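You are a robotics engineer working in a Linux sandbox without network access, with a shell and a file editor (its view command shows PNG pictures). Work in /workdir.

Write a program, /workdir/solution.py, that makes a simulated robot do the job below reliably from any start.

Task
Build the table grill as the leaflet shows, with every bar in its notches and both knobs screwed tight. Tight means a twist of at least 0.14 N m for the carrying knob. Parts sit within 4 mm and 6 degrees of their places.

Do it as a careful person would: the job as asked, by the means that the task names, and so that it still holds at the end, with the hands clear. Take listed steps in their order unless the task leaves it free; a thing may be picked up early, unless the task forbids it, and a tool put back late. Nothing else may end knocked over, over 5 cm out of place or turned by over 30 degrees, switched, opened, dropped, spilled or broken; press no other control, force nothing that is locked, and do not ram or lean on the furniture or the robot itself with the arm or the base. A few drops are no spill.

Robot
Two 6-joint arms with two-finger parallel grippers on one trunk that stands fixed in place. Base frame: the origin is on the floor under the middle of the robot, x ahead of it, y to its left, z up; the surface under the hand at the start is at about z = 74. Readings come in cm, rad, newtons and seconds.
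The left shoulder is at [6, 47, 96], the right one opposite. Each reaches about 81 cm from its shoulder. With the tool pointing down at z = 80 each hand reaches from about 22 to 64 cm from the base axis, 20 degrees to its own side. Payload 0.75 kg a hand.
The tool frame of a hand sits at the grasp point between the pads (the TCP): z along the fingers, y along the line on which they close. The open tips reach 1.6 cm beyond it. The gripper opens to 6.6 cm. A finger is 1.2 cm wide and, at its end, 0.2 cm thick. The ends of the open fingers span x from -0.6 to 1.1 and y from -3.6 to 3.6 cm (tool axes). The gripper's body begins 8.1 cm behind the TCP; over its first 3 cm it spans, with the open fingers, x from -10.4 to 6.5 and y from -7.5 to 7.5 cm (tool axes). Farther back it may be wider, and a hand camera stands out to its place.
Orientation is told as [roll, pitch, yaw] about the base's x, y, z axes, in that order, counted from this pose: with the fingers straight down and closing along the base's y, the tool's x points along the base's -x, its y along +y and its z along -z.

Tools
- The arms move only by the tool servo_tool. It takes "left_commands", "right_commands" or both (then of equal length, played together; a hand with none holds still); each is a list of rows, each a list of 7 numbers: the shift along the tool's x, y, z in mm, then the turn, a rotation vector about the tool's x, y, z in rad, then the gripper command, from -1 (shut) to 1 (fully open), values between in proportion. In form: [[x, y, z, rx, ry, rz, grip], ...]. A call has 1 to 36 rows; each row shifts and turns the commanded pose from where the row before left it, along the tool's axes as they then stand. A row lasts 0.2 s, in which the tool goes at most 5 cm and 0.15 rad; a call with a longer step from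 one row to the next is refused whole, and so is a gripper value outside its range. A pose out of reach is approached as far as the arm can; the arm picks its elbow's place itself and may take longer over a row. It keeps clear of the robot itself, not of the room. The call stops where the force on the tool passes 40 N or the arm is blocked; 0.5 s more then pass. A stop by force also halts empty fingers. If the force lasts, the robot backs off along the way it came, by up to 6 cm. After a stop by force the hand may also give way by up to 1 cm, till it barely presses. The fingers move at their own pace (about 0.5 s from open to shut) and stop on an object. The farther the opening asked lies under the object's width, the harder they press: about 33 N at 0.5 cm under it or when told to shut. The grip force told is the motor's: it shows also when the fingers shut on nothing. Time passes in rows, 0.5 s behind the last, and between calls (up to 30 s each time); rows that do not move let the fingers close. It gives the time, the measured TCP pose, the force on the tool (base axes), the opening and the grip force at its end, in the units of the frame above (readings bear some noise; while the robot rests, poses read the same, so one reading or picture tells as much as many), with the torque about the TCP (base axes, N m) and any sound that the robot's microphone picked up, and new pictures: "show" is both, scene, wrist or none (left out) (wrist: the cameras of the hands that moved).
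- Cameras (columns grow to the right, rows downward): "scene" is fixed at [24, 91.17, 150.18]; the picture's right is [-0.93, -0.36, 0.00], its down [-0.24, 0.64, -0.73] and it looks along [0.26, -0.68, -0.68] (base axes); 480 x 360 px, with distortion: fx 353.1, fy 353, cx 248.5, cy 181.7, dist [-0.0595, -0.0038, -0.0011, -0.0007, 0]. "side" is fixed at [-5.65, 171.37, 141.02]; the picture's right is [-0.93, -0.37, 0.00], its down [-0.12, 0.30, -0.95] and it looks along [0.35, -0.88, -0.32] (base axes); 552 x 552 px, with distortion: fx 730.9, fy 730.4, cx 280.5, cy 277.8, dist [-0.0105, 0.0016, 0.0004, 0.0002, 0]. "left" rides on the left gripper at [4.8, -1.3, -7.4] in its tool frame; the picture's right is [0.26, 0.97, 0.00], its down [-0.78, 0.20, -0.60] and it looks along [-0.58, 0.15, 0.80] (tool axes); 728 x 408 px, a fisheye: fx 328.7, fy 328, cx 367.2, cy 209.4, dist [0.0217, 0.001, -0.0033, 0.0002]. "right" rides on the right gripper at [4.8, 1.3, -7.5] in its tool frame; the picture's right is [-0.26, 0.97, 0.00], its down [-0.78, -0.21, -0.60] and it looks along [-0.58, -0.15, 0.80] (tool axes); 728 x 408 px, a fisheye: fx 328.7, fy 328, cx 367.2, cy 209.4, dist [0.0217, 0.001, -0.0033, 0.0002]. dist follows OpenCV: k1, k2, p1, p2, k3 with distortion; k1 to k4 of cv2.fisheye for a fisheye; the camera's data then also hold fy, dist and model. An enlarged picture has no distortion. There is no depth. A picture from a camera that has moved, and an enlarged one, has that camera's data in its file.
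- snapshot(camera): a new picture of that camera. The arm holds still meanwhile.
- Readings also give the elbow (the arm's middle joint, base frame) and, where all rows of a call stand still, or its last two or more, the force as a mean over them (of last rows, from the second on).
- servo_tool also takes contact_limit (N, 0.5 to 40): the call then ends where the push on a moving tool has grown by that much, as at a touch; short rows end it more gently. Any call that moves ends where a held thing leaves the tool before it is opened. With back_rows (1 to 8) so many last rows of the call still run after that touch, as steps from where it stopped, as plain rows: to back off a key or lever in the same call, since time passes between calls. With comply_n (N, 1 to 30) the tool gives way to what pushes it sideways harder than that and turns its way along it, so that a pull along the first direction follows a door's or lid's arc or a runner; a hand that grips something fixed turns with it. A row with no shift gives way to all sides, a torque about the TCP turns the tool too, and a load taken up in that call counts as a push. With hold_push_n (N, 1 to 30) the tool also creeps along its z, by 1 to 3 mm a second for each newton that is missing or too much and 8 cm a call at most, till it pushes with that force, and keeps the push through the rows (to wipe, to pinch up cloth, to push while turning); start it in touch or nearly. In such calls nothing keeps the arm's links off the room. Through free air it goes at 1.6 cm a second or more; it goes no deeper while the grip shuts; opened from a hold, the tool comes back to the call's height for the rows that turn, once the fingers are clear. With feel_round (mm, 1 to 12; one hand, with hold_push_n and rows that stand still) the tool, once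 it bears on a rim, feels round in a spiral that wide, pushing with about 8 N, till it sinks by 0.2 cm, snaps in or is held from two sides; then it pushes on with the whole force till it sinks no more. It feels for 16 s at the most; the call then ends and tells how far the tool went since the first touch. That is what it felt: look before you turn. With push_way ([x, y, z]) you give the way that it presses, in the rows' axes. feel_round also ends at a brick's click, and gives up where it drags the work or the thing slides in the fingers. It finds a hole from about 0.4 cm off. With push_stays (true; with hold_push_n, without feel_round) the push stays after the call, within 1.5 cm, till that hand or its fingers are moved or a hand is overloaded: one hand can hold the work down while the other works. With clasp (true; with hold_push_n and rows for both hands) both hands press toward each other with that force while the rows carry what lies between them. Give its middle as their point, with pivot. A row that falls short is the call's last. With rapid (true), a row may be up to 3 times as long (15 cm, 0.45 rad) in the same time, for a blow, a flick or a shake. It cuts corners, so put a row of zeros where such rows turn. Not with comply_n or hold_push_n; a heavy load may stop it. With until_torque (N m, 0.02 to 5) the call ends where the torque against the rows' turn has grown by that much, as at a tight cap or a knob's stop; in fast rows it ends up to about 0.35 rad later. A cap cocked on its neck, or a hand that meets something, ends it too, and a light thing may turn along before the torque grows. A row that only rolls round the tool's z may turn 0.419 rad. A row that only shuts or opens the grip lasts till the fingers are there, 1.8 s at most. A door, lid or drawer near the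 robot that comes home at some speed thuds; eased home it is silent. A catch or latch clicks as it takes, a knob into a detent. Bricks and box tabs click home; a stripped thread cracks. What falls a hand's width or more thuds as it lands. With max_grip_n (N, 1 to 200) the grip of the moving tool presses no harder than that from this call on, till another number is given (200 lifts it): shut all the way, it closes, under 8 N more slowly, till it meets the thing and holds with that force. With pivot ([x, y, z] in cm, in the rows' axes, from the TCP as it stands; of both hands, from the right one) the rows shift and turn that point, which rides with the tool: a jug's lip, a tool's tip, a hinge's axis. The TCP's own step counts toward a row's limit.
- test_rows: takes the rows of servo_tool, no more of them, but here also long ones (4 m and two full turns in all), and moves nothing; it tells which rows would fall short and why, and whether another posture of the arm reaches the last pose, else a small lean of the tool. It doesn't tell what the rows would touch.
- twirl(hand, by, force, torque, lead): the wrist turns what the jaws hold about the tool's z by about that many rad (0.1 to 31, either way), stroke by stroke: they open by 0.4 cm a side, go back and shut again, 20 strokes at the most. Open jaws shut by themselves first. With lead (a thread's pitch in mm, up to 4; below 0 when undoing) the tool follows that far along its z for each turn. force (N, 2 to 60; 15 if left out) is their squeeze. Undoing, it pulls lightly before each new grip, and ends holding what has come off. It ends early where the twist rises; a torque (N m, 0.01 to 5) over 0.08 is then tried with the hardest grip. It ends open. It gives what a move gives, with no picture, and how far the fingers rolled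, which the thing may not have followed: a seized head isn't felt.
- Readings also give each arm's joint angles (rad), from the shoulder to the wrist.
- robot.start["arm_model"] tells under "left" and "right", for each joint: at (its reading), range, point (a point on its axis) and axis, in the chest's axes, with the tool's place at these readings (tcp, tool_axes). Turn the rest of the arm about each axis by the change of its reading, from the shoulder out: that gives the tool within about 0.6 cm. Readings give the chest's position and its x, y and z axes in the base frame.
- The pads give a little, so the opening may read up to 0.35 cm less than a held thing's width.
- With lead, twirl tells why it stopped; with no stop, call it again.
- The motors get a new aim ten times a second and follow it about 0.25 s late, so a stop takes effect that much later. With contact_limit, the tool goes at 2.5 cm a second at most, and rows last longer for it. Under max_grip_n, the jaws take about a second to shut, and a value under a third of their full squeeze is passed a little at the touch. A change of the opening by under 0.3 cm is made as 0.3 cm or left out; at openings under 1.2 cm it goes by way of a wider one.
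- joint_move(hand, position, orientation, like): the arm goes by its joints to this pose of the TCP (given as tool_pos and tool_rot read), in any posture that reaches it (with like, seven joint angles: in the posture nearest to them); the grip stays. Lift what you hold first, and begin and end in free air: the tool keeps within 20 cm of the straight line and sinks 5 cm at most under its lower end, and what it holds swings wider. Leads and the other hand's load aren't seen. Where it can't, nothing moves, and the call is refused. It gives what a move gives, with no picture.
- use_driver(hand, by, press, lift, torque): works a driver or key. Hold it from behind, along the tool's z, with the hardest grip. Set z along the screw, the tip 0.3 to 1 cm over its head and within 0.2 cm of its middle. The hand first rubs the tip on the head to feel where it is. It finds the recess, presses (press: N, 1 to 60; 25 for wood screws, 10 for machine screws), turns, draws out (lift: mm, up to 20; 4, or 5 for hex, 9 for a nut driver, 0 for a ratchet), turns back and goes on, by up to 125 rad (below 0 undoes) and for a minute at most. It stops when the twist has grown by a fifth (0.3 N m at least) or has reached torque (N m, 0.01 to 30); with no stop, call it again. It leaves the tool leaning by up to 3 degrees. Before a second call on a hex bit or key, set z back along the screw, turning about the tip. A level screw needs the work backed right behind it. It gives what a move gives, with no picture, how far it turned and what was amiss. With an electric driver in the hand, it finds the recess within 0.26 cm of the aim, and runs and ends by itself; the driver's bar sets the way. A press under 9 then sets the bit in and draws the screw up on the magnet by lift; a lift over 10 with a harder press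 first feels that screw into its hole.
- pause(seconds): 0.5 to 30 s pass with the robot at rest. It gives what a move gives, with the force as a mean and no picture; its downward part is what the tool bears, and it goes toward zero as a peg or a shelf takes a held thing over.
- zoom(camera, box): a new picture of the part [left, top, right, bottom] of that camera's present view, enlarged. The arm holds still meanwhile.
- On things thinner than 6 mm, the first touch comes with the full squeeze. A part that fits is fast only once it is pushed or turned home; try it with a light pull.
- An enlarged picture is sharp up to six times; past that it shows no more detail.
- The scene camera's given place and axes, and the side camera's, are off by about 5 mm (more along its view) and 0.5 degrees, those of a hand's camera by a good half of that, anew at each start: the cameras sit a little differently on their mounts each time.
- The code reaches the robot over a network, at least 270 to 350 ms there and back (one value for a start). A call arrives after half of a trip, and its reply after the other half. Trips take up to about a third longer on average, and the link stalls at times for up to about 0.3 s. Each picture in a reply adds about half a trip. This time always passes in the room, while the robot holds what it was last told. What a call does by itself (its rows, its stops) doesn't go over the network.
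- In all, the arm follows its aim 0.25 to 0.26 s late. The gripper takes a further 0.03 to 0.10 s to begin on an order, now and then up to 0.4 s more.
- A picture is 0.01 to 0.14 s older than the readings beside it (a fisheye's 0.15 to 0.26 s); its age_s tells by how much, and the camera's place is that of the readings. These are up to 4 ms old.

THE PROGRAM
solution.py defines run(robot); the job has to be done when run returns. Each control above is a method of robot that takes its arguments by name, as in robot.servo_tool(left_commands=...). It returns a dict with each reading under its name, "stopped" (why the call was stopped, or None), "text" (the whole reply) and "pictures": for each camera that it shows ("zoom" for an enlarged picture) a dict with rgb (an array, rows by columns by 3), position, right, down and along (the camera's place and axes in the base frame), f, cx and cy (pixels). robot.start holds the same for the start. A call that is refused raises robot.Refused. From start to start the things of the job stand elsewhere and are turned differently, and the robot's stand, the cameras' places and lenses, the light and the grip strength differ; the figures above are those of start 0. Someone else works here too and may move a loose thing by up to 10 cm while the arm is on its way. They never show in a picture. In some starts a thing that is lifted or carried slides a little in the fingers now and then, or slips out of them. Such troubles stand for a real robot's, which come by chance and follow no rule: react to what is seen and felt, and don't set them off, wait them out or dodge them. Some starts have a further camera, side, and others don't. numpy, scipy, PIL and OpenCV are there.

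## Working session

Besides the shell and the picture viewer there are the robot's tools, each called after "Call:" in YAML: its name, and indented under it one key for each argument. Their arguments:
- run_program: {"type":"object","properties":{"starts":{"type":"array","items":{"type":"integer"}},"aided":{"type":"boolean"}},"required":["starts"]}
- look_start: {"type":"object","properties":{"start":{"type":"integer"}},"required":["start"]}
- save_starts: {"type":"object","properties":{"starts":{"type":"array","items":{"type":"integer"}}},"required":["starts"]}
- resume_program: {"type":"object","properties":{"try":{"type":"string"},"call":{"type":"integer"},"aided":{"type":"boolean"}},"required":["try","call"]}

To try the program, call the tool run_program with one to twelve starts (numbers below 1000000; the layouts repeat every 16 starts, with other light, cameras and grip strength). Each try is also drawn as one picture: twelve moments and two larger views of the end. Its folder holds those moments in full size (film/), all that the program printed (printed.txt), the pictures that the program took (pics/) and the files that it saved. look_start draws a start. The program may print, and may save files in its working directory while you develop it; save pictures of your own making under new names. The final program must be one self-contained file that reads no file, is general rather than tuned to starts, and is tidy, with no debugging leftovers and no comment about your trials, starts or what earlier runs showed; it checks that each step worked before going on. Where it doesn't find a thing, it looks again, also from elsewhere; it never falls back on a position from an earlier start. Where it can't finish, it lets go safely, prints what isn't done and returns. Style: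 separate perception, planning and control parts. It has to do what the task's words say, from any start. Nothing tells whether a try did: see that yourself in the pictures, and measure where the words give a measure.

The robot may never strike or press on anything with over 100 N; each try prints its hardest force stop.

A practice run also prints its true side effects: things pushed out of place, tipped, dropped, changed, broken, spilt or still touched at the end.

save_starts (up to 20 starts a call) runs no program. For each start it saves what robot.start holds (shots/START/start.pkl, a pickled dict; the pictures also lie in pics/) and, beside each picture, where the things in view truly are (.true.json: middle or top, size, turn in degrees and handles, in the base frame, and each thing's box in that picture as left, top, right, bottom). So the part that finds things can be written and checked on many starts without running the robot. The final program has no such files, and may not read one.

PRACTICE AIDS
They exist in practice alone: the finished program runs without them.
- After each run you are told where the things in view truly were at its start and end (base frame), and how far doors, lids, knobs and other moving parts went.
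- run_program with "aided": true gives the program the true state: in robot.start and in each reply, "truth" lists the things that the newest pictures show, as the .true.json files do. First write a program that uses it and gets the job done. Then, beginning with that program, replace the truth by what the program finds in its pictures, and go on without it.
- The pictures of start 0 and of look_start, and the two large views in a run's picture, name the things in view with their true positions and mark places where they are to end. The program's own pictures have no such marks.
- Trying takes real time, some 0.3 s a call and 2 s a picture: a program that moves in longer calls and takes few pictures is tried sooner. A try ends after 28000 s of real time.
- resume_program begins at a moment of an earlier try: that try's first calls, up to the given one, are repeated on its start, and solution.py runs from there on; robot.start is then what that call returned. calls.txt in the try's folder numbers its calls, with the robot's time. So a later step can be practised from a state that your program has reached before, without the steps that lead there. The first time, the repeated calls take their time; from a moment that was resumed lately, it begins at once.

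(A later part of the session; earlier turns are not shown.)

```bash
cd /workdir/dev; wc -l src/*.py; cat build.sh; cat ed.py; cat src/80_job.py
```

```text
   257 src/10_geometry.py
   251 src/20_models.py
   274 src/30_measure.py
   292 src/40_detect.py
    99 src/45_gauge.py
   123 src/50_paths.py
    67 src/55_views.py
   318 src/60_plan.py
   128 src/62_drag.py
   230 src/70_control.py
   476 src/80_job.py
  2515 total
#!/bin/bash
# usage: build.sh [extra files...]  -> /workdir/solution.py ; dev/sol.py is the same without extras
cd /workdir/dev; cat src/*.py > sol.py; cat src/*.py "$@" > ../solution.py; python3 -m py_compile ../solution.py && wc -l ../solution.py
def sub(f,a,b):
    f='/workdir/dev/'+(f if '/' in f or f.endswith('.py') else [p for p in __import__('glob').glob('src/%s*.py'%f,root_dir='/workdir/dev')][0])
    s=open(f).read(); assert s.count(a)==1,(f,s.count(a),a); open(f,'w').write(s.replace(a,b))


# ======================================================================================
# The job
# ======================================================================================

# Where the left camera stands and looks in the survey; the right one's are mirrored.
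SURVEY = [((28, 48, 112), (45, 56)), ((40, 42, 112), (60, 50)), ((25, 32, 112), (38, 36)),
          ((40, 24, 112), (60, 28)), ((25, 16, 112), (36, 17)), ((27, 4, 114), (45, 0))]
# Views of the firebox for the calibration: azimuth from the shoulder, elevation, distance and roll.
ROUND_TRIP = [(0.7, 1.0, 30, -0.8), (0, 1.2, 32, 0.9), (-0.7, 0.9, 30, 0), (0, 0.75, 30, -1.2), (0.3, 1.1, 26, 1.6)]
PARKING = {side: joints_for(side, pose(FINGERS_DOWN, (30, shoulder[1], 106))) for side, shoulder in SHOULDERS.items()}
# How far a part goes down from where it first meets its seat.
DEPTH = {"brick": 0.6, "cup": 1.0, "gutter": 1.0, "frame": 2.6, "bearer": 1.8, "bar": 1.1, "back plate": 2.2, "knob": 0.6}
# Where a part is aimed in the tries at seating it, counted from its seat along the firebox's axes.
PROBES = [(0, 0), (0, 0), (0.1, 0.1), (-0.1, -0.1), (0.1, -0.1), (-0.1, 0.1), (0, 0)]
# The wrist turns a knob from -STROKE to STROKE.  The torque of a tight knob, in N m, allows for the wrist's friction.
STROKE, TIGHT = 2.85, 0.28
# How many troubles in a row end the job.
PATIENCE = 5


class Job:
    def __init__(self, robot):
        self.control = Control(robot)
        self.arms = self.control.arms
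        self.bench = Bench([], None)
        self.gauge = Gauge(self.bench)
        self.plan, self.site, self.fallen = None, None, {}

    # ---- Moving about ------------------------------------------------------------------

    def obstacles(self, arm):
        other = self.control.other(arm)
        return Obstacles(self.bench.but(arm.held, other.held), other.rig.balls(other.q))

    def make_room(self, arm, postures):
        """Sends the other arm aside if it is in the way of these postures."""
        other = self.control.other(arm)
        balls = np.concatenate([arm.rig.balls(q) for q in postures])
        if other.held is None and ball_gaps(balls, other.rig.balls(other.q)).min() < 3.0:
            self.go(other, PARKING[other.side])

    def go(self, arm, q):
        """Takes an arm through free air to a posture."""
        if sweep(arm.q, q) < 0.3:
            return
        other = self.control.other(arm)
        way = route(arm.rig, arm.q, q, self.obstacles(arm))
        if way is None and other.held is None and sweep(other.q, PARKING[other.side]) > 3:
            aside = route(other.rig, other.q, PARKING[other.side], self.obstacles(other))
            if aside:
                self.control.follow({other.side: filled(aside)})
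                way = route(arm.rig, arm.q, q, self.obstacles(arm))
        if way is None:
            raise Trouble(f"the {arm.side} arm finds no free way")
        self.control.follow({arm.side: filled(way)}, 3.0 if arm.held else 4.0)

    def open_wide(self, arm):
        if arm.opening < WIDE_OPEN:
            self.control.set_fingers({arm.side: WIDE_OPEN})

    def look(self, arm, eye, target, roll=0.0):
        """A view from the eye at the target, or None where the arm cannot get there."""
        obstacles = self.obstacles(arm)
        postures = [q for q in aimed(arm.side, arm.calibration.mount, np.array(eye, float), np.array(target, float))
                    if tool_pose(arm.side, q)[2, 3] > TABLE + 15 and obstacles.clearance(arm_balls(arm.side, q, WIDE_OPEN)) > 2]
        if not postures:
            return None
        self.go(arm, min(postures, key=lambda q: abs(wrap(q[5] - q[0] - roll)) + 0.3 * abs(q[3])))
        self.open_wide(arm)
        return self.control.picture(arm)

    def overview(self, arm, shift=(0, 0, 0)):
        """Views of the arm's half of the table."""
        other, mirror = self.control.other(arm), (1, np.sign(SHOULDERS[arm.side][1]), 1)
        self.go(other, PARKING[other.side])
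        views = [self.look(arm, np.add(eye, shift) * mirror, np.multiply((x, y, TABLE), mirror)) for eye, (x, y) in SURVEY]
        return [view for view in views if view]

    def look_round(self, arm, target, stations):
        """Yields views of a point from several sides."""
        (x, y, _), sign = SHOULDERS[arm.side] - target, np.sign(SHOULDERS[arm.side][1])
        for azimuth, elevation, distance, roll in stations:
            view = self.look(arm, target + distance * bearing(math.atan2(y, x) + sign * azimuth, elevation), target, sign * roll)
            if view:
                yield view

    # ---- Finding everything ------------------------------------------------------------

    def survey(self):
        """Looks over the table, calibrates both arms on the firebox, and charts the things."""
        views, sightings = [], []
        calibrations = {side: arm.calibration for side, arm in self.arms.items()}
        for arm in self.arms.values():
            new = self.overview(arm)
            arm.calibration.measure_mount(new[:4])
            chart = Chart([arm.calibration.place(view) for view in new][-3:], np.full((len(MAP_X), len(MAP_Y)), 9.0))
            guesses = chart.candidates("firebox", UPRIGHT, 3)
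            seen = sight_firebox(new[-1], [T for score, T in guesses if score > 0.8 * guesses[0][0]], 1.2)
            sightings.append((new[-1], seen))
            T = calibrate(calibrations, agreeing(sightings))
            for view in self.look_round(arm, T[:3, 3] + 3 * UP, ROUND_TRIP):
                new.append(view)
                sightings.append((view, sight_firebox(view, [T], 0.8)))
                T = calibrate(calibrations, agreeing(sightings))
            views += new
        self.bench.things = [Thing("firebox", T)]
        self.take_stock([calibrations[view.side].place(view) for view in views])

    def take_stock(self, views):
        """Charts all things; while a part is missing, looks again from other places."""
        for shift in ((5, 4, -3), (-2, -5, -6), None):
            chart = Chart(views)
            self.bench.things, self.bench.table = chart.take_stock(self.bench.things, self.fallen), chart.table
            if shift is None or not any(chart.missing(kind) for kind, _ in STEPS):
                return
            views = views + [view for arm in self.arms.values() for view in self.overview(arm, shift)]

    def locate(self, arm, thing):
        """Measures a thing in the arm's present view."""
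        other = self.control.other(arm)
        free = standing_freedom(thing, other.held is thing)
        seen = fit(thing.shape, thing.T, free, [self.control.picture(arm)], self.bench.but(thing), 3)
        if seen.share < 0.35:
            raise Trouble(f"the {thing.kind} is not where it was")
        self.bench.move(thing, seen.T)
        if other.held is thing:
            other.hold = inv(other.T) @ thing.T

    # ---- Taking and leaving ------------------------------------------------------------

    def way_out(self, arm, T):
        """A hand leaves things upward, but what the other hand holds it leaves backward."""
        return -T[:3, 2] if self.control.other(arm).held else UP

    def reach_for(self, arm, thing, grip, width):
        """Measures a thing from close by and sets the open fingers round it; round a flat one they touch down."""
        T = thing.T @ grip
        self.make_room(arm, [joints_for(arm.side, shifted(T, up * UP)) for up in (0, 10)])
        self.go(arm, lookout(arm.side, T, self.obstacles(arm)))
        self.open_wide(arm)
        self.locate(arm, thing)
        T, arm.width = thing.T @ grip, width
        self.control.set_fingers({arm.side: width + PLAY_TO_TAKE})
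        self.go(arm, joints_for(arm.side, shifted(T, 4 * self.way_out(arm, T))))
        if self.control.other(arm).held:
            self.control.slide(arm, T)
        else:
            overlap = apply(thing.T, thing.shape.corners)[:, 2].max() - apply(T, FINGERTIP)[2]
            self.control.aim(arm, shifted(T, 2.4 * UP), 0.2)
            self.control.lower(arm, shifted(T, 2.4 * UP), 2.4 + max(0.0, 0.6 - overlap), 1.4)
        if np.linalg.norm((arm.T - T)[:3, 3]) > 0.55:
            raise Trouble(f"the fingers do not get round the {thing.kind}")

    def grasp(self, plan):
        """Shuts the fingers on a part; the pads set it straight between them."""
        arm, part = self.arms[plan.side], plan.part
        self.reach_for(arm, part, plan.lean @ plan.grip, plan.width)
        hold = inv(arm.T) @ part.T
        self.control.set_fingers({arm.side: 0.0})
        if not arm.grips:
            raise Trouble(f"the fingers missed the {part.kind}")
        arm.held, arm.hold = part, twist(untwist(hold @ plan.grip) * [1, 0, 1, 0, 1, 0]) @ inv(plan.grip)

    def take(self, plan):
        arm, part = self.arms[plan.side], plan.part
        self.grasp(plan)
        rise = 2.5 + (DEPTH[part.kind] if part.carrier is self.bench.firebox else 1.4 if part.carrier else 0.0)
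        part.carrier = part.seat = None
        self.control.slide(arm, shifted(arm.T, rise * UP))

    def let_go(self, arm):
        T, arm.held = arm.T, None
        self.control.set_fingers({arm.side: arm.width + PLAY_TO_LEAVE})
        self.control.slide(arm, shifted(T, 4 * self.way_out(arm, T)))

    def put_down(self, arm, goal):
        part, T = arm.held, goal @ inv(arm.hold)
        self.make_room(arm, [joints_for(arm.side, shifted(T, up * UP)) for up in (0, 8)])
        self.go(arm, joints_for(arm.side, shifted(T, 4 * UP)))
        self.control.aim(arm, shifted(T, 2.2 * UP), 0.18)
        self.control.lower(arm, shifted(T, 2.2 * UP), 2.6, 1.3)
        self.let_go(arm)
        part.T = laid_down(part.T, UPRIGHT)

    def hand_over(self, giver, plan):
        """Holds a part out to the other arm, and lets go once that has it."""
        q = joints_for(giver.side, plan.goal @ plan.turn @ inv(giver.hold))
        self.make_room(giver, [q])
        self.go(giver, q)
        self.grasp(plan.onward)
        self.plan = plan.onward
        self.let_go(giver)

    # ---- Seating -----------------------------------------------------------------------

    def post_watcher(self, arm, part, postures):
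        """Brings the other arm to where it sees the part that this one holds, clear of these postures."""
        watcher = self.control.other(arm)
        obstacles = Obstacles(self.bench.things, np.concatenate([arm.rig.balls(q) for q in postures + [arm.q]]))
        self.go(watcher, best_viewpoint(watcher, arm, part, self.bench, obstacles))
        self.open_wide(watcher)

    def pictures(self, arm, part):
        """Views of a part by the grill from the arm beside it and, enlarged, from the other one."""
        watcher = self.control.other(arm)
        return self.control.picture(arm), self.control.picture(watcher, window(watcher, part))

    def measure_held(self, arm, seat):
        """Measures the held part against the grill; returns where its seat truly is."""
        part = arm.held
        for slack in (1.0, 3.0):
            views = self.pictures(arm, part)
            seen = self.gauge.measure(part, hold_freedom(arm.hold, slack), *views)
            if seen.share:
                part.T, arm.hold, goal = seen.T, inv(arm.T) @ seen.T, self.bench.firebox.T @ seat
                return pose(goal[:3, :3], self.gauge.stud(part, views)) if part.kind == "knob" else goal
        raise Trouble(f"the {part.kind} is not seen in the hand")

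    def seat(self, arm, seat, turn):
        """Lowers the held part into its seat, guided by both cameras."""
        part, goal = arm.held, self.bench.firebox.T @ seat
        depth, rest, tolerance = DEPTH[part.kind], THREAD * (part.kind == "knob"), 0.06 if part.kind == "knob" else 0.1

        def tool_at(x, y, z):
            T = shifted(goal, rest * UP + self.bench.firebox.T[:3, :3] @ (x, y, z)) @ turn @ inv(arm.hold)
            if joint_room(joints_for(arm.side, T)) < -0.2:
                raise Trouble(f"the {part.kind} has turned too far in the fingers")
            return T

        postures = [joints_for(arm.side, tool_at(0, 0, z)) for z in (0, depth + 2.0)]
        self.make_room(arm, postures)
        self.go(arm, joints_for(arm.side, tool_at(0, 1.2 * (part.kind == "back plate"), depth + 2.0)))
        self.post_watcher(arm, part, postures)
        goal = self.measure_held(arm, seat)
        for x, y in PROBES:
            self.control.slide(arm, tool_at(0, 0, depth + 1.6))
            self.control.descend(arm, tool_at(0, 0, depth + 0.7))
            goal = self.measure_held(arm, seat)
            self.control.aim(arm, tool_at(x, y, depth + 0.4), tolerance)
            self.control.lower(arm, tool_at(x, y, depth + 0.4), depth + 0.6)
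            goal = self.measure_held(arm, seat)
            if seated(part, goal):
                return
        raise Trouble(f"the {part.kind} does not go into its seat")

    def confirm(self, arm, part):
        """Checks that a part which has been let go sits in its seat, where it has some play."""
        seen = self.gauge.measure(part, freedom(0.15, [0.04, 0.02, 0.02]), *self.pictures(arm, part))
        part.T = seen.T
        if not (seen.share and seated(part, self.bench.firebox.T @ part.seat, 1.3)):
            part.seat = None
            raise Trouble(f"the {part.kind} did not stay in its seat")

    def deliver(self, plan):
        """Brings the held part to its goal."""
        arm, part = self.arms[plan.side], plan.part
        if plan.onward:
            self.hand_over(arm, plan)
            self.deliver(plan.onward)
        elif plan.seat is None:
            self.put_down(arm, plan.goal @ plan.turn)
        else:
            self.seat(arm, plan.seat, plan.turn)
            self.let_go(arm)
            part.carrier, part.seat = self.bench.firebox, plan.seat
            self.confirm(arm, part)
        self.plan = None

    def carry_out(self, plan):
        self.plan = plan
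        self.take(plan)
        self.deliver(plan)

    # ---- Screwing ----------------------------------------------------------------------

    def wind_back(self, arm, knob, height):
        """Turns the open hand back, measuring the knob from round about, and sets it on the knob's axis."""
        self.control.set_fingers({arm.side: arm.width + PLAY_TO_TAKE})
        views = []
        for angle in (0.7 * STROKE, 0.0, -STROKE):
            self.control.roll(arm, angle)
            views.append(self.control.picture(arm))
        seen = fit(knob.shape, knob.T, freedom(0.15, 0.01), views, self.bench.but(knob))
        if seen.share > 0.2:
            knob.T = seen.T
        q = joints_for(arm.side, pose(FINGERS_DOWN, knob.T[:3, 3] + height * UP))
        T = tool_pose(arm.side, np.r_[q[:5], arm.q[5]])
        if np.linalg.norm((arm.T - T)[:3, 3] * [1, 1, 0.3]) > 0.13:
            self.control.aim(arm, T, 0.07)
        self.control.relax([arm])

    def screw(self, knob):
        """Runs a knob down its thread in a light grip, which slips at the end, and tightens it in a firm one."""
        side, grip, width = self.bench.grip_to_turn(knob)
        arm, q = self.arms[side], joints_for(side, knob.T @ grip)
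        self.make_room(arm, [np.r_[q[:5], angle] for angle in np.linspace(-STROKE, STROKE, 12)])
        self.reach_for(arm, knob, grip, width)
        self.control.relax([arm])
        for stroke in range(13):
            self.wind_back(arm, knob, grip[2, 3])
            if (knob.T - self.bench.firebox.T @ knob.seat)[2, 3] < 0.3:
                self.control.set_fingers({side: 0.0})
                knob.tight = arm.grips and self.control.twist_tight(arm, TIGHT)
                if knob.tight:
                    self.let_go(arm)
                    return
            self.control.set_fingers({side: 0.0}, max(7.0, 2.0 * stroke - 7.0))
            if not arm.grips:
                raise Trouble("the fingers missed the knob")
            self.control.roll(arm, STROKE)
        raise Trouble("the knob does not get tight")

    # ---- Bringing the firebox within reach -----------------------------------------------

    def drag(self, drag):
        firebox, grips, arms = self.bench.firebox, grips_of("firebox"), list(self.arms.values())
        for arm in arms:
            self.reach_for(arm, firebox, grips.poses[drag.rows[arm.side], 0], grips.width[drag.rows[arm.side]])
            if np.linalg.norm((firebox.T - drag.path[0])[:2, 3]) > 1.0:
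                raise Trouble("the firebox has been moved")
        self.control.set_fingers({side: 0.0 for side in self.arms})
        holds = {arm.side: inv(drag.path[0]) @ arm.T for arm in arms}
        path = drag.path
        for _ in range(4):
            self.control.follow({side: [joints_for(side, T @ hold) for T in path] for side, hold in holds.items()}, 0.8, 0.0)
            now = pose_between(*[[apply(T, FINGERTIP) for T in tools] for tools in (holds.values(), [arm.T for arm in arms])])
            self.bench.move(firebox, now)
            lag = drag.path[-1] @ inv(now)
            if np.linalg.norm(apply(lag @ now, firebox.shape.corners) - apply(now, firebox.shape.corners), axis=1).max() < 0.5:
                break
            path = [now, lag @ path[-1]]
        self.control.relax(arms)
        self.control.set_fingers({side: grips.width[row] + PLAY_TO_TAKE for side, row in drag.rows.items()})
        self.control.follow({arm.side: [arm.q, joints_for(arm.side, shifted(arm.T, 4 * UP))] for arm in arms}, 1.0)
        self.go(arms[0], lookout(arms[0].side, now @ holds[arms[0].side], self.obstacles(arms[0])))
        self.open_wide(arms[0])
        self.locate(arms[0], firebox)

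    def run_errands(self, path):
        for _ in range(8):
            errand = next_errand(self.bench, path)
            if errand is None:
                return
            self.carry_out(errand)

    def bring_firebox(self):
        """Drags the firebox to where the arms reach its seats, unless it stands there already."""
        if self.site is not None and np.abs(self.bench.firebox.T - self.site)[:2, 3].max() < 1.5:
            return
        for _ in range(3):
            drag = plan_drag(self.bench)
            if drag is None:
                break
            self.run_errands(drag.path)
            self.drag(drag)
        self.run_errands(self.bench.firebox.T[None])
        self.site = self.bench.firebox.T

    # ---- The leaflet's steps, and what to do after trouble -----------------------------------

    def assemble(self):
        for kind, seats in STEPS:
            for _ in range(4 * len(seats) + 2):
                if kind == "knob" and self.bench.slack_knobs():
                    self.screw(self.bench.slack_knobs()[0])
                elif self.bench.vacant(kind):
                    self.carry_out(self.bench.next_transfer(kind, seats))
                else:
                    break
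            else:
                raise Trouble(f"a {kind} does not get to its place")

    def inspect(self):
        """Looks the grill over from both sides and forgets the parts that are out of their seats; returns the views."""
        views = []
        for arm in self.arms.values():
            other = self.control.other(arm)
            self.go(other, PARKING[other.side])
            views += self.look_round(arm, self.bench.firebox.T[:3, 3] + 8 * UP, ROUND_TRIP[:3])
        for part in self.gauge.displaced(views):
            self.forget(part)
        return views

    def forget(self, part, *earlier):
        """Strikes a part off the chart, and notes the poses near which it will be."""
        self.bench.things = self.bench.but(part)
        self.fallen[part.kind] = [part.T, *earlier]

    def withdraw(self):
        """Opens the hands that hold nothing, and lifts both hands clear of what is near."""
        self.control.relax(self.arms.values())
        for arm in sorted(self.arms.values(), key=lambda arm: arm.held is not None):
            if arm.held and not arm.grips:
                self.forget(arm.held)
                arm.held = None
            if arm.held is None and arm.opening < WIDE_OPEN and (arm.opening == 0 or arm.opening < arm.gap - 0.1):
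                self.control.set_fingers({arm.side: max(arm.gap + PLAY_TO_TAKE, 2.0)})
            if Obstacles(self.bench.but(arm.held)).clearance(arm.rig.balls(arm.q)) < 2.5:
                self.control.slide(arm, shifted(arm.T, 5 * self.way_out(arm, arm.T)))

    def find_firebox(self, views):
        chart = Chart(views, self.bench.table)
        chart.find_carrier("firebox", self.bench.things)
        self.bench.move(self.bench.firebox, chart.known[0].T)

    def recover(self):
        """Finds out how things stand.  A part that is still held gets one more try before it is put back."""
        self.withdraw()
        plan, views = self.plan, []
        if plan:
            arm, spot = self.arms[plan.side], np.minimum(plan.part.middle, (np.inf, np.inf, TABLE + 8))
            plan.setbacks += 1
            grips_of(plan.part.kind).cost[plan.row] += 0.4
            if arm.held and plan.setbacks == 1:
                free = self.control.other(arm)
                self.find_firebox(self.overview(free)[-3:] + list(self.look_round(free, self.bench.firebox.middle, ROUND_TRIP[:3])))
                return
            if arm.held:
                self.put_down(arm, plan.origin)
            self.plan = None
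            self.forget(plan.part, plan.origin)
            self.go(self.control.other(arm), PARKING[self.control.other(arm).side])
            views += self.look_round(arm, spot, ROUND_TRIP[:3])
        views += [view for arm in self.arms.values() for view in self.overview(arm)]
        if self.bench.progress():
            self.find_firebox(views)
            views += self.inspect()
        self.take_stock(views)

    def build(self):
        """Works on after each trouble, until the grill is done or too many come without any progress."""
        troubles, progress = 0, 0
        while troubles < PATIENCE:
            try:
                if self.bench.table is None:
                    self.survey()
                elif troubles:
                    self.recover()
                if self.plan:
                    self.deliver(self.plan)
                self.bring_firebox()
                self.assemble()
                self.inspect()
                if not self.bench.undone():
                    return
                raise Trouble("a part is out of its seat")
            except (Trouble, np.linalg.LinAlgError) as trouble:
                print(f"Trouble: {trouble}.")
                troubles = 1 if self.bench.progress() > progress else troubles + 1
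                progress = max(progress, self.bench.progress())

    def finish(self):
        """Lets go and takes the hands clear."""
        for _ in range(3):
            try:
                self.withdraw()
                for arm in self.arms.values():
                    if arm.held:
                        self.put_down(arm, self.plan.origin)
                    self.go(arm, PARKING[arm.side])
                return
            except Trouble as trouble:
                print(f"Trouble: {trouble}.")


def run(robot):
    work(Job(robot))


def work(job):
    job.build()
    job.finish()
    undone = job.bench.undone()
    print("Not done: " + ", ".join(undone) + "." if undone else "The grill is built.")
```

```bash
cd /workdir/dev; cat src/30_measure.py src/45_gauge.py
```

```text
# ======================================================================================
# Perception: pictures, and measuring a pose by fitting a model's edges to them
# ======================================================================================

class View:
    """A picture from a hand camera, with its lens, its pose T and what stands in its way."""

    def __init__(self, picture, side, read, gap, balls):
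        self.rgb = picture["rgb"]
        self.side, self.read, self.gap, self.balls = side, read, round(gap, 1), balls
        self.size = np.array(self.rgb.shape[1::-1])
        self.lens = picture.get("dist") if picture.get("model") == "fisheye" else None
        self.focal = np.array([picture["f"], picture.get("fy", picture["f"])])
        self.centre = np.array([picture["cx"], picture["cy"]]) + (0.0 if self.lens is None else 0.5)
        self.T = self.mount = np.eye(4)
        self.tone = cv2.GaussianBlur(8 * np.sqrt(self.rgb.astype("f4") + 4), (0, 0), 0.8)
        rng = np.random.default_rng(0)
        spots = rng.uniform(0.2 * self.size, 0.8 * self.size, (400, 2))
        self.noise = max(0.08, float(np.median(self.profiles(spots, unit(rng.normal(size=(400, 2))), 3, 3.0))))

    @property
    def eye(self):
        return self.T[:3, 3]

    def distortion(self, angle):
        return 1 + sum(k * angle ** (2 * i + 2) for i, k in enumerate(self.lens))

    def pixels(self, X):
        C = (X - self.eye) @ self.T[:3, :3]
        if self.lens is None:
            return C[..., :2] / np.maximum(C[..., 2:], 1e-3) * self.focal + self.centre
        radius = np.hypot(C[..., 0], C[..., 1]) + 1e-9
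        angle = np.minimum(np.arctan2(radius, C[..., 2]), 1.5)
        return C[..., :2] * (angle * self.distortion(angle) / radius)[..., None] * self.focal + self.centre

    def rays(self, pixels):
        xy = (pixels - self.centre) / self.focal
        if self.lens is not None:
            radius = np.linalg.norm(xy, axis=1) + 1e-9
            angle = np.minimum(radius / self.distortion(radius / self.distortion(radius)), 1.5)
            xy = xy * (np.tan(angle) / radius)[:, None]
        return unit(np.c_[xy, np.ones(len(xy))]) @ self.T[:3, :3].T

    def frames(self, pixels, margin=4):
        inside = ((pixels > margin) & (pixels < self.size - 1 - margin)).all(-1)
        return inside if self.lens is None else inside & (np.linalg.norm(pixels - self.centre, axis=-1) < 345)

    def shows(self, X, others=()):
        """Which points lie in the picture and behind neither the robot nor one of the other things."""
        shown = self.frames(self.pixels(X))
        shown[shown] = in_sight(X[shown], self.T @ inv(self.mount), self.mount, self.gap, self.balls, others)
        return shown

    def profiles(self, pixels, normals, reach, length):
        """The strength of an edge across each pixel's normal, at the offsets -reach to reach."""
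        tangents = np.c_[-normals[:, 1], normals[:, 0]] * np.reshape(length, (-1, 1))
        across = np.arange(-reach - 1, reach + 2)[None, :, None] * normals[:, None]
        total = 0
        for along in (-1, -0.5, 0, 0.5, 1):
            at = ((pixels + along * tangents)[:, None] + across).astype("f4")
            total = total + cv2.remap(self.tone, at, None, cv2.INTER_LINEAR, borderMode=cv2.BORDER_REPLICATE)
        slope = (total[:, 2:] - total[:, :-2]) / 10
        grey = slope.mean(2)
        return np.sqrt(grey ** 2 + ((slope - grey[..., None]) ** 2).sum(2))


def in_sight(X, tool, mount, gap, balls, others):
    """Which points a hand's camera sees past its own fingers, the other arm's balls and the other things."""
    eye = (tool @ mount)[:3, 3]
    seen = np.ones(len(X), bool)
    bodies = [(fingers(gap), tool, 0.1)] if gap >= 0 else []
    for body, T, grow in bodies + [(thing.shape, thing.T, 0.04) for thing in others]:
        back = inv(T)
        seen[seen] = ~body.hides(apply(back, eye), apply(back, X[seen]), grow)
    if len(balls):
        rays, centres = X[seen] - eye, balls[:, :3] - eye
        square, dots = (rays * rays).sum(1)[:, None], rays @ centres.T
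        along = np.clip(dots / square, 0, 1)
        seen[seen] = ((centres * centres).sum(1) - 2 * along * dots + along ** 2 * square > (balls[:, 3] + 0.1) ** 2).all(1)
    return seen


class Outline:
    """The edge samples of a shape that show in one view, and how they move with the shape."""

    def __init__(self, view, shape, T, others, most=700):
        index = shape.visible(apply(inv(T), view.eye))
        index = index[view.shows(apply(T, shape.points[index]), others)]
        if len(index) > most:
            index = np.random.default_rng(0).choice(index, most, replace=False)
        self.view, self.points = view, shape.points[index]
        self.steps = shape.directions[index] * shape.spacing[index, None]
        self.put(T)

    def __len__(self):
        return len(self.points)

    def put(self, T):
        X = apply(T, self.points)
        self.pixels = self.view.pixels(X)
        tangents = (self.view.pixels(X + 0.02 * self.steps @ T[:3, :3].T) - self.pixels) / 0.02
        self.length = np.linalg.norm(tangents, axis=1)
        self.normals = unit(np.c_[tangents[:, 1], -tangents[:, 0]])
        shift = np.stack([((self.view.pixels(X + 0.01 * axis) - self.pixels) * self.normals).sum(1) / 0.01
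                          for axis in T[:3, :3].T], 1)
        self.jacobian = np.c_[shift, np.cross(self.points, shift)]
        self.weight = np.minimum(1, self.length / 4)

    def profiles(self, reach):
        return self.view.profiles(self.pixels, self.normals, reach, np.clip(self.length / 2, 1, 5))

    def nearest_edges(self, spread):
        """For each sample the offset in pixels of the best edge near by, and its weight."""
        reach = int(3 * spread) + 2
        strength = self.profiles(reach)
        before, here, after = strength[:, :-2], strength[:, 1:-1], strength[:, 2:]
        offset = np.arange(1 - reach, reach) + np.clip(
            0.5 * (before - after) / np.minimum(before - 2 * here + after, -1e-6), -0.5, 0.5)
        clear = np.maximum(here / self.view.noise - 2, 0)
        clear /= clear + 3
        score = np.where((here >= before) & (here > after), clear * np.exp(-0.5 * (offset / spread) ** 2), 0)
        best = np.arange(len(score)), score.argmax(1)
        return offset[best], np.where(score[best] > 1e-3, clear[best], 0) * self.weight


@dataclass
class Fit:
    """A measured pose, the share of the model's edges found there, and the covariance of its twist."""
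    T: np.ndarray
    share: float = 0.0
    count: int = 0
    covariance: np.ndarray = field(default_factory=lambda: np.eye(6))

    @property
    def support(self):
        """How many more samples lie on edges than would by chance."""
        return (self.share - 0.3) * self.count

    def error_at(self, points):
        """The largest standard error among these points of the model."""
        slopes = [np.c_[np.eye(3), np.cross(np.eye(3), point).T] for point in points]
        return max(math.sqrt(np.trace(J @ self.covariance @ J.T)) for J in slopes)


def freedom(shift, turn, frame=None):
    """How a pose may be off: a column for each standard error, given in a frame of the model."""
    spread = np.diag(np.r_[np.broadcast_to(shift, 3), np.broadcast_to(turn, 3)])
    return spread if frame is None else adjoint(frame) @ spread


def search_edges(outlines, T0, free, rng):
    """Anneals toward the pose whose outline lies on the most edges; returns it in standard errors."""
    z, width = np.zeros(free.shape[1]), 1.0
    while True:
        for outline in outlines:
            outline.put(T0 @ twist(free @ z))
        tables, blurs = [], []
        for outline in outlines:
            J = outline.jacobian @ free
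            spread = width * math.sqrt((J * J).sum(1).mean())
            blur = max(0.8, spread / 4)
            reach = int(min(90, 3 * spread + 6 * blur))
            strength = outline.profiles(reach)
            strength = cv2.GaussianBlur(strength / (strength + 1.0 + 3 * outline.view.noise), (0, 1), blur)
            strength -= 0.7 * cv2.GaussianBlur(strength, (0, 1), 6 * blur)
            some = rng.permutation(len(J))[:300]
            tables.append((J[some].astype("f4"), (strength * outline.weight[:, None])[some] * len(J) / len(some), reach))
            blurs.append(blur)
        mean, covariance = np.zeros(len(z)), np.eye(len(z)) * width ** 2
        for _ in range(3):
            trials = rng.multivariate_normal(mean, covariance, 900)
            score = -0.002 * sum(map(len, outlines)) * ((z + trials) ** 2).sum(1)
            for J, strength, reach in tables:
                column = np.clip(np.rint(trials.astype("f4") @ J.T).astype(int) + reach, 0, 2 * reach)
                score += strength[np.arange(len(J)), column].sum(1)
            best = trials[np.argsort(-score)[:30]]
            mean, covariance = best.mean(0), 1.5 * np.cov(best.T) + 1e-4 * width ** 2 * np.eye(len(z))
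        z, width = z + mean, width * 0.45
        if max(blurs) < 1.3:
            return z


def fit(shape, T0, free, views, others=(), tries=2):
    """Measures a shape's pose near T0.  With no tries it only settles on the nearest edges."""
    def outlines_at(T):
        return [outline for outline in (Outline(view, shape, T, others) for view in views) if len(outline) > 5]

    best, first, rng = Fit(T0), outlines_at(T0), np.random.default_rng(0)
    for attempt in range(tries + 1 if first else 0):
        z = search_edges(first, T0, free, rng) if attempt else np.zeros(free.shape[1])
        outlines = outlines_at(T0 @ twist(free @ z)) if attempt else first
        if not outlines:
            continue
        for spread in (3.0, 2.0, 1.4, 1.0, 1.0):
            for outline in outlines:
                outline.put(T0 @ twist(free @ z))
            offset, weight = (np.concatenate(part) for part in zip(*(o.nearest_edges(spread) for o in outlines)))
            J, step = np.concatenate([outline.jacobian for outline in outlines]) @ free, np.zeros(len(z))
            for scale in (1.0, 0.7, 0.5, 0.5):
                robust = weight / (1 + ((offset - J @ step) / (scale * spread)) ** 2) ** 2 / spread ** 2
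                information = J.T @ (J * robust[:, None]) + np.eye(len(z))
                step = np.linalg.solve(information, J.T @ (robust * offset) - z)
            z = z + step
        expected = np.concatenate([outline.weight for outline in outlines])
        share = np.minimum(2 * weight, expected) @ np.exp(-0.5 * (offset / 0.8) ** 2) / expected.sum()
        if share > best.share:
            best = Fit(T0 @ twist(free @ z), share, len(offset), free @ inv(information) @ free.T)
    return best


# ======================================================================================
# Perception: where the arms and their cameras truly are
# ======================================================================================

class Calibration:
    """The errors of one arm: joint offsets, sag under its own weight, and the camera's mount."""
    SPREAD = np.r_[0.02, 0.008, 0.01, 0.03, 0.035, 0.05, [0.0015, 0.003, 0.008, 0.008], [0.04] * 3, [0.003] * 3]

    def __init__(self, side, mount):
        self.side, self.measured_mount, self.errors = side, mount, np.zeros(len(self.SPREAD))

    @property
    def mount(self):
        return self.measured_mount @ twist(self.errors[10:])

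    def offsets(self, q):
        return self.errors[:6] + np.r_[0, self.errors[6:10], 0] * gravity_torques(self.side, q)

    def camera(self, read):
        return tool_pose(self.side, read + self.offsets(read)) @ self.mount

    def place(self, view):
        view.T, view.mount = self.camera(view.read), self.mount
        return view

    def measure_mount(self, views):
        """Finds the camera's place on the hand from the fingers in its pictures."""
        found = []
        for view in views:
            ends = Shape(finger_solids(view.gap, whole=False), 0.12, lambda X: X[:, 2] > (-2.6 + 2.0 * (X[:, 0] > 1.2)))
            gap, balls, view.gap, view.balls = view.gap, view.balls, -1, ()
            seen = fit(ends, view.T @ inv(self.mount), freedom(0.3, 0.005, self.mount), [view])
            view.gap, view.balls = gap, balls
            found.append((seen.share, untwist(inv(self.mount) @ inv(seen.T) @ view.T)))
        top = max(share for share, _ in found)
        if top > 0.4:
            self.measured_mount = self.mount @ twist(np.median([d for share, d in found if share > 0.8 * top], axis=0))


def calibrate(calibrations, sightings):
    """Fits both arms' errors to sightings (view, fit) of the resting firebox; returns its pose."""
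    relative = [inv(view.T) @ seen.T for view, seen in sightings]
    floors = [freedom(0.04, 0.0015, inv(T)) for T in relative]
    weights = [inv(np.linalg.cholesky(2 * seen.covariance + floor @ floor.T))
               for (_, seen), floor in zip(sightings, floors)]
    start = sightings[0][1].T
    spread = np.r_[Calibration.SPREAD, Calibration.SPREAD, 10, 10, 1]

    def misfits(z):
        errors = z * spread
        calibrations["left"].errors, calibrations["right"].errors = np.split(errors[:-3], 2)
        T = upright(start[0, 3] + errors[-3], start[1, 3] + errors[-2], yaw_of(start) + errors[-1])
        return T, np.array([W @ untwist(inv(T) @ calibrations[view.side].camera(view.read) @ Z)
                            for (view, _), Z, W in zip(sightings, relative, weights)])

    z = np.zeros(len(spread))
    for scale in (1000, 30, 8, 5):
        misfit = misfits(z)[1]
        J = np.stack([(misfits(z + 1e-4 * step)[1] - misfit).ravel() / 1e-4 for step in np.eye(len(z))], 1)
        robust = np.repeat(1 / (1 + (misfit ** 2).sum(1) / scale ** 2), 6)
        z = z - np.linalg.solve(J.T @ (J * robust[:, None]) + np.eye(len(z)), J.T @ (robust * misfit.ravel()) + z)
    return misfits(z)[0]


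# ======================================================================================
# Perception: the firebox, and a part against the grill
# ======================================================================================

def sight_firebox(view, poses, slack):
    """The firebox in a view that is not yet calibrated, near one of the poses and either way round."""
    guesses = [T @ upright(0, 0, flip, 0) for T in poses for flip in (0, np.pi)]
    return max((fit(shape_of("firebox"), T, np.c_[freedom([slack, slack, 0.4], [0.02, 0.02, 0.05 * slack]),
                                                  freedom(0.15, 0.015, inv(T) @ view.T)], [view]) for T in guesses),
               key=lambda seen: seen.share)


def agreeing(sightings):
    """The sightings of the firebox that agree with most others on which side is its front."""
    fronts = np.array([seen.T[:3, 1] * seen.share for _, seen in sightings])
    lead = fronts[(fronts @ fronts.sum(0)).argmax()]
    return [sighting for sighting, front in zip(sightings, fronts) if front @ lead > 0]


def hold_freedom(hold, slack=1.0):
    """A held part lies between the pads, but may have slid along them and swung."""
    return freedom([0.25 * slack, 0.1, 0.25 * slack], [0.02, 0.04 * slack, 0.015], inv(hold) @ pose(None, FINGERTIP))


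def standing_freedom(thing, held_out):
    """How far a charted thing may be off: unless it stands upright on the table, it may also lean."""
    in_seat = thing.carrier is not None and thing.carrier.kind == "firebox"
    lean = 0.05 if thing.T[2, 3] > TABLE + 0.5 or thing.T[2, 2] < 0.99 else 0.006
    turns = [0.1, 0.05, 0.07] if held_out else [lean, 0.03 if in_seat else 0.006, 0.3 / max(thing.shape.radius, 5.0)]
    level = pose(thing.T[:3, :3].T @ about(2, yaw_of(thing.T)), thing.shape.centre)
    return freedom(0.55 if held_out else [0.4, 0.4, 0.25], turns, level)


def misplacement(part, T):
    """How far a part is from a pose: at its middle, in height at its worst corner, and in angle."""
    D = inv(T) @ part.T
    if part.kind in ROUND or D[0, 0] < 0:
        D = D @ upright(0, 0, -yaw_of(D) if part.kind in ROUND else np.pi, 0)
    corners, centre = part.shape.corners, part.shape.centre
    return (np.linalg.norm(apply(D, centre) - centre), np.abs((apply(D, corners) - corners)[:, 2]).max(),
            np.linalg.norm(rotvec(D[:3, :3])))


def seated(part, T, slack=1.0):
    """Whether a part is in a seat; a knob may be anywhere on its thread."""
    if part.kind == "knob":
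        T = shifted(T, np.clip(part.T[2, 3] - T[2, 3], 0, THREAD) * UP)
    middle, height, angle = misplacement(part, T)
    return middle < 0.28 * slack and height < 0.3 * slack and angle < 0.1 * slack


class Gauge:
    """Measures against the grill as built so far, so that the errors of the arms cancel."""

    def __init__(self, bench):
        self.bench, self.built, self.grill = bench, [], shape_of("firebox")

    def anchor(self, view, part, slack=0.2):
        """The firebox as one view shows it; the part only stands in the way."""
        firebox = self.bench.firebox
        built = [(thing, id(thing.seat)) for thing in self.bench.but(part) if thing.seat is not None]
        if built != self.built:
            self.built, self.grill = built, Shape(firebox.shape.solids + [
                solid.moved(inv(firebox.T) @ thing.T) for thing, _ in built for solid in thing.shape.solids], 0.6)
        T = laid_down(firebox.T, UPRIGHT)
        free = np.c_[freedom([slack, slack, 0.1], [0.003, 0.003, slack / 20]), freedom(0.05, 0.004, inv(T) @ view.T)]
        return fit(self.grill, T, free, [view], self.bench.but(firebox, *[thing for thing, _ in built]))

    def displaced(self, views):
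        """The seated parts that these views show out of their seats, or not at all."""
        firebox, found = self.bench.firebox, []
        for view in views:
            view.T = firebox.T @ inv(self.anchor(view, None, 0.4).T) @ view.T
        for part in [thing for thing in self.bench.things if thing.seat is not None]:
            seen = fit(part.shape, part.T, freedom(0.2, 0.03, pose(None, part.shape.centre)), views, self.bench.but(part))
            if seen.count > 100 and (seen.share < 0.3 or not seated(Thing(part.kind, seen.T), firebox.T @ part.seat, 1.3)):
                found.append(part)
        return found

    def measure(self, part, free, near, far):
        """Fits a part in the far camera's view and then in the near one's, both set right by the grill."""
        anchors = [self.anchor(view, part) for view in (near, far)]
        if anchors[0].share > 0.3:
            self.bench.move(self.bench.firebox, anchors[0].T)
        far.T = self.bench.firebox.T @ inv(anchors[1].T) @ far.T
        best, floor = Fit(part.T), freedom(0.04, 0.003, pose(None, part.shape.centre))
        for view, anchor in zip((far, near), anchors[::-1]):
            seen = fit(part.shape, best.T, free, [view], self.bench.but(part))
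            if anchor.share > 0.3 and seen.share > 0.35 and seen.count > 15:
                best, free = seen, np.linalg.cholesky(9 * seen.covariance + floor @ floor.T)
        return best

    def stud(self, knob, views):
        """Where the stud under a knob stands in views that have been set right; its frame has some play."""
        frame = min(self.bench.all("frame"), key=lambda frame: np.linalg.norm(frame.middle - knob.middle))
        seen = fit(frame_top(), frame.T, freedom([0.08, 0.12, 0.05], 0.003, pose(None, STUD)), views, self.bench.but(frame))
        return apply(seen.T if seen.share > 0.35 else frame.T, STUD)
```

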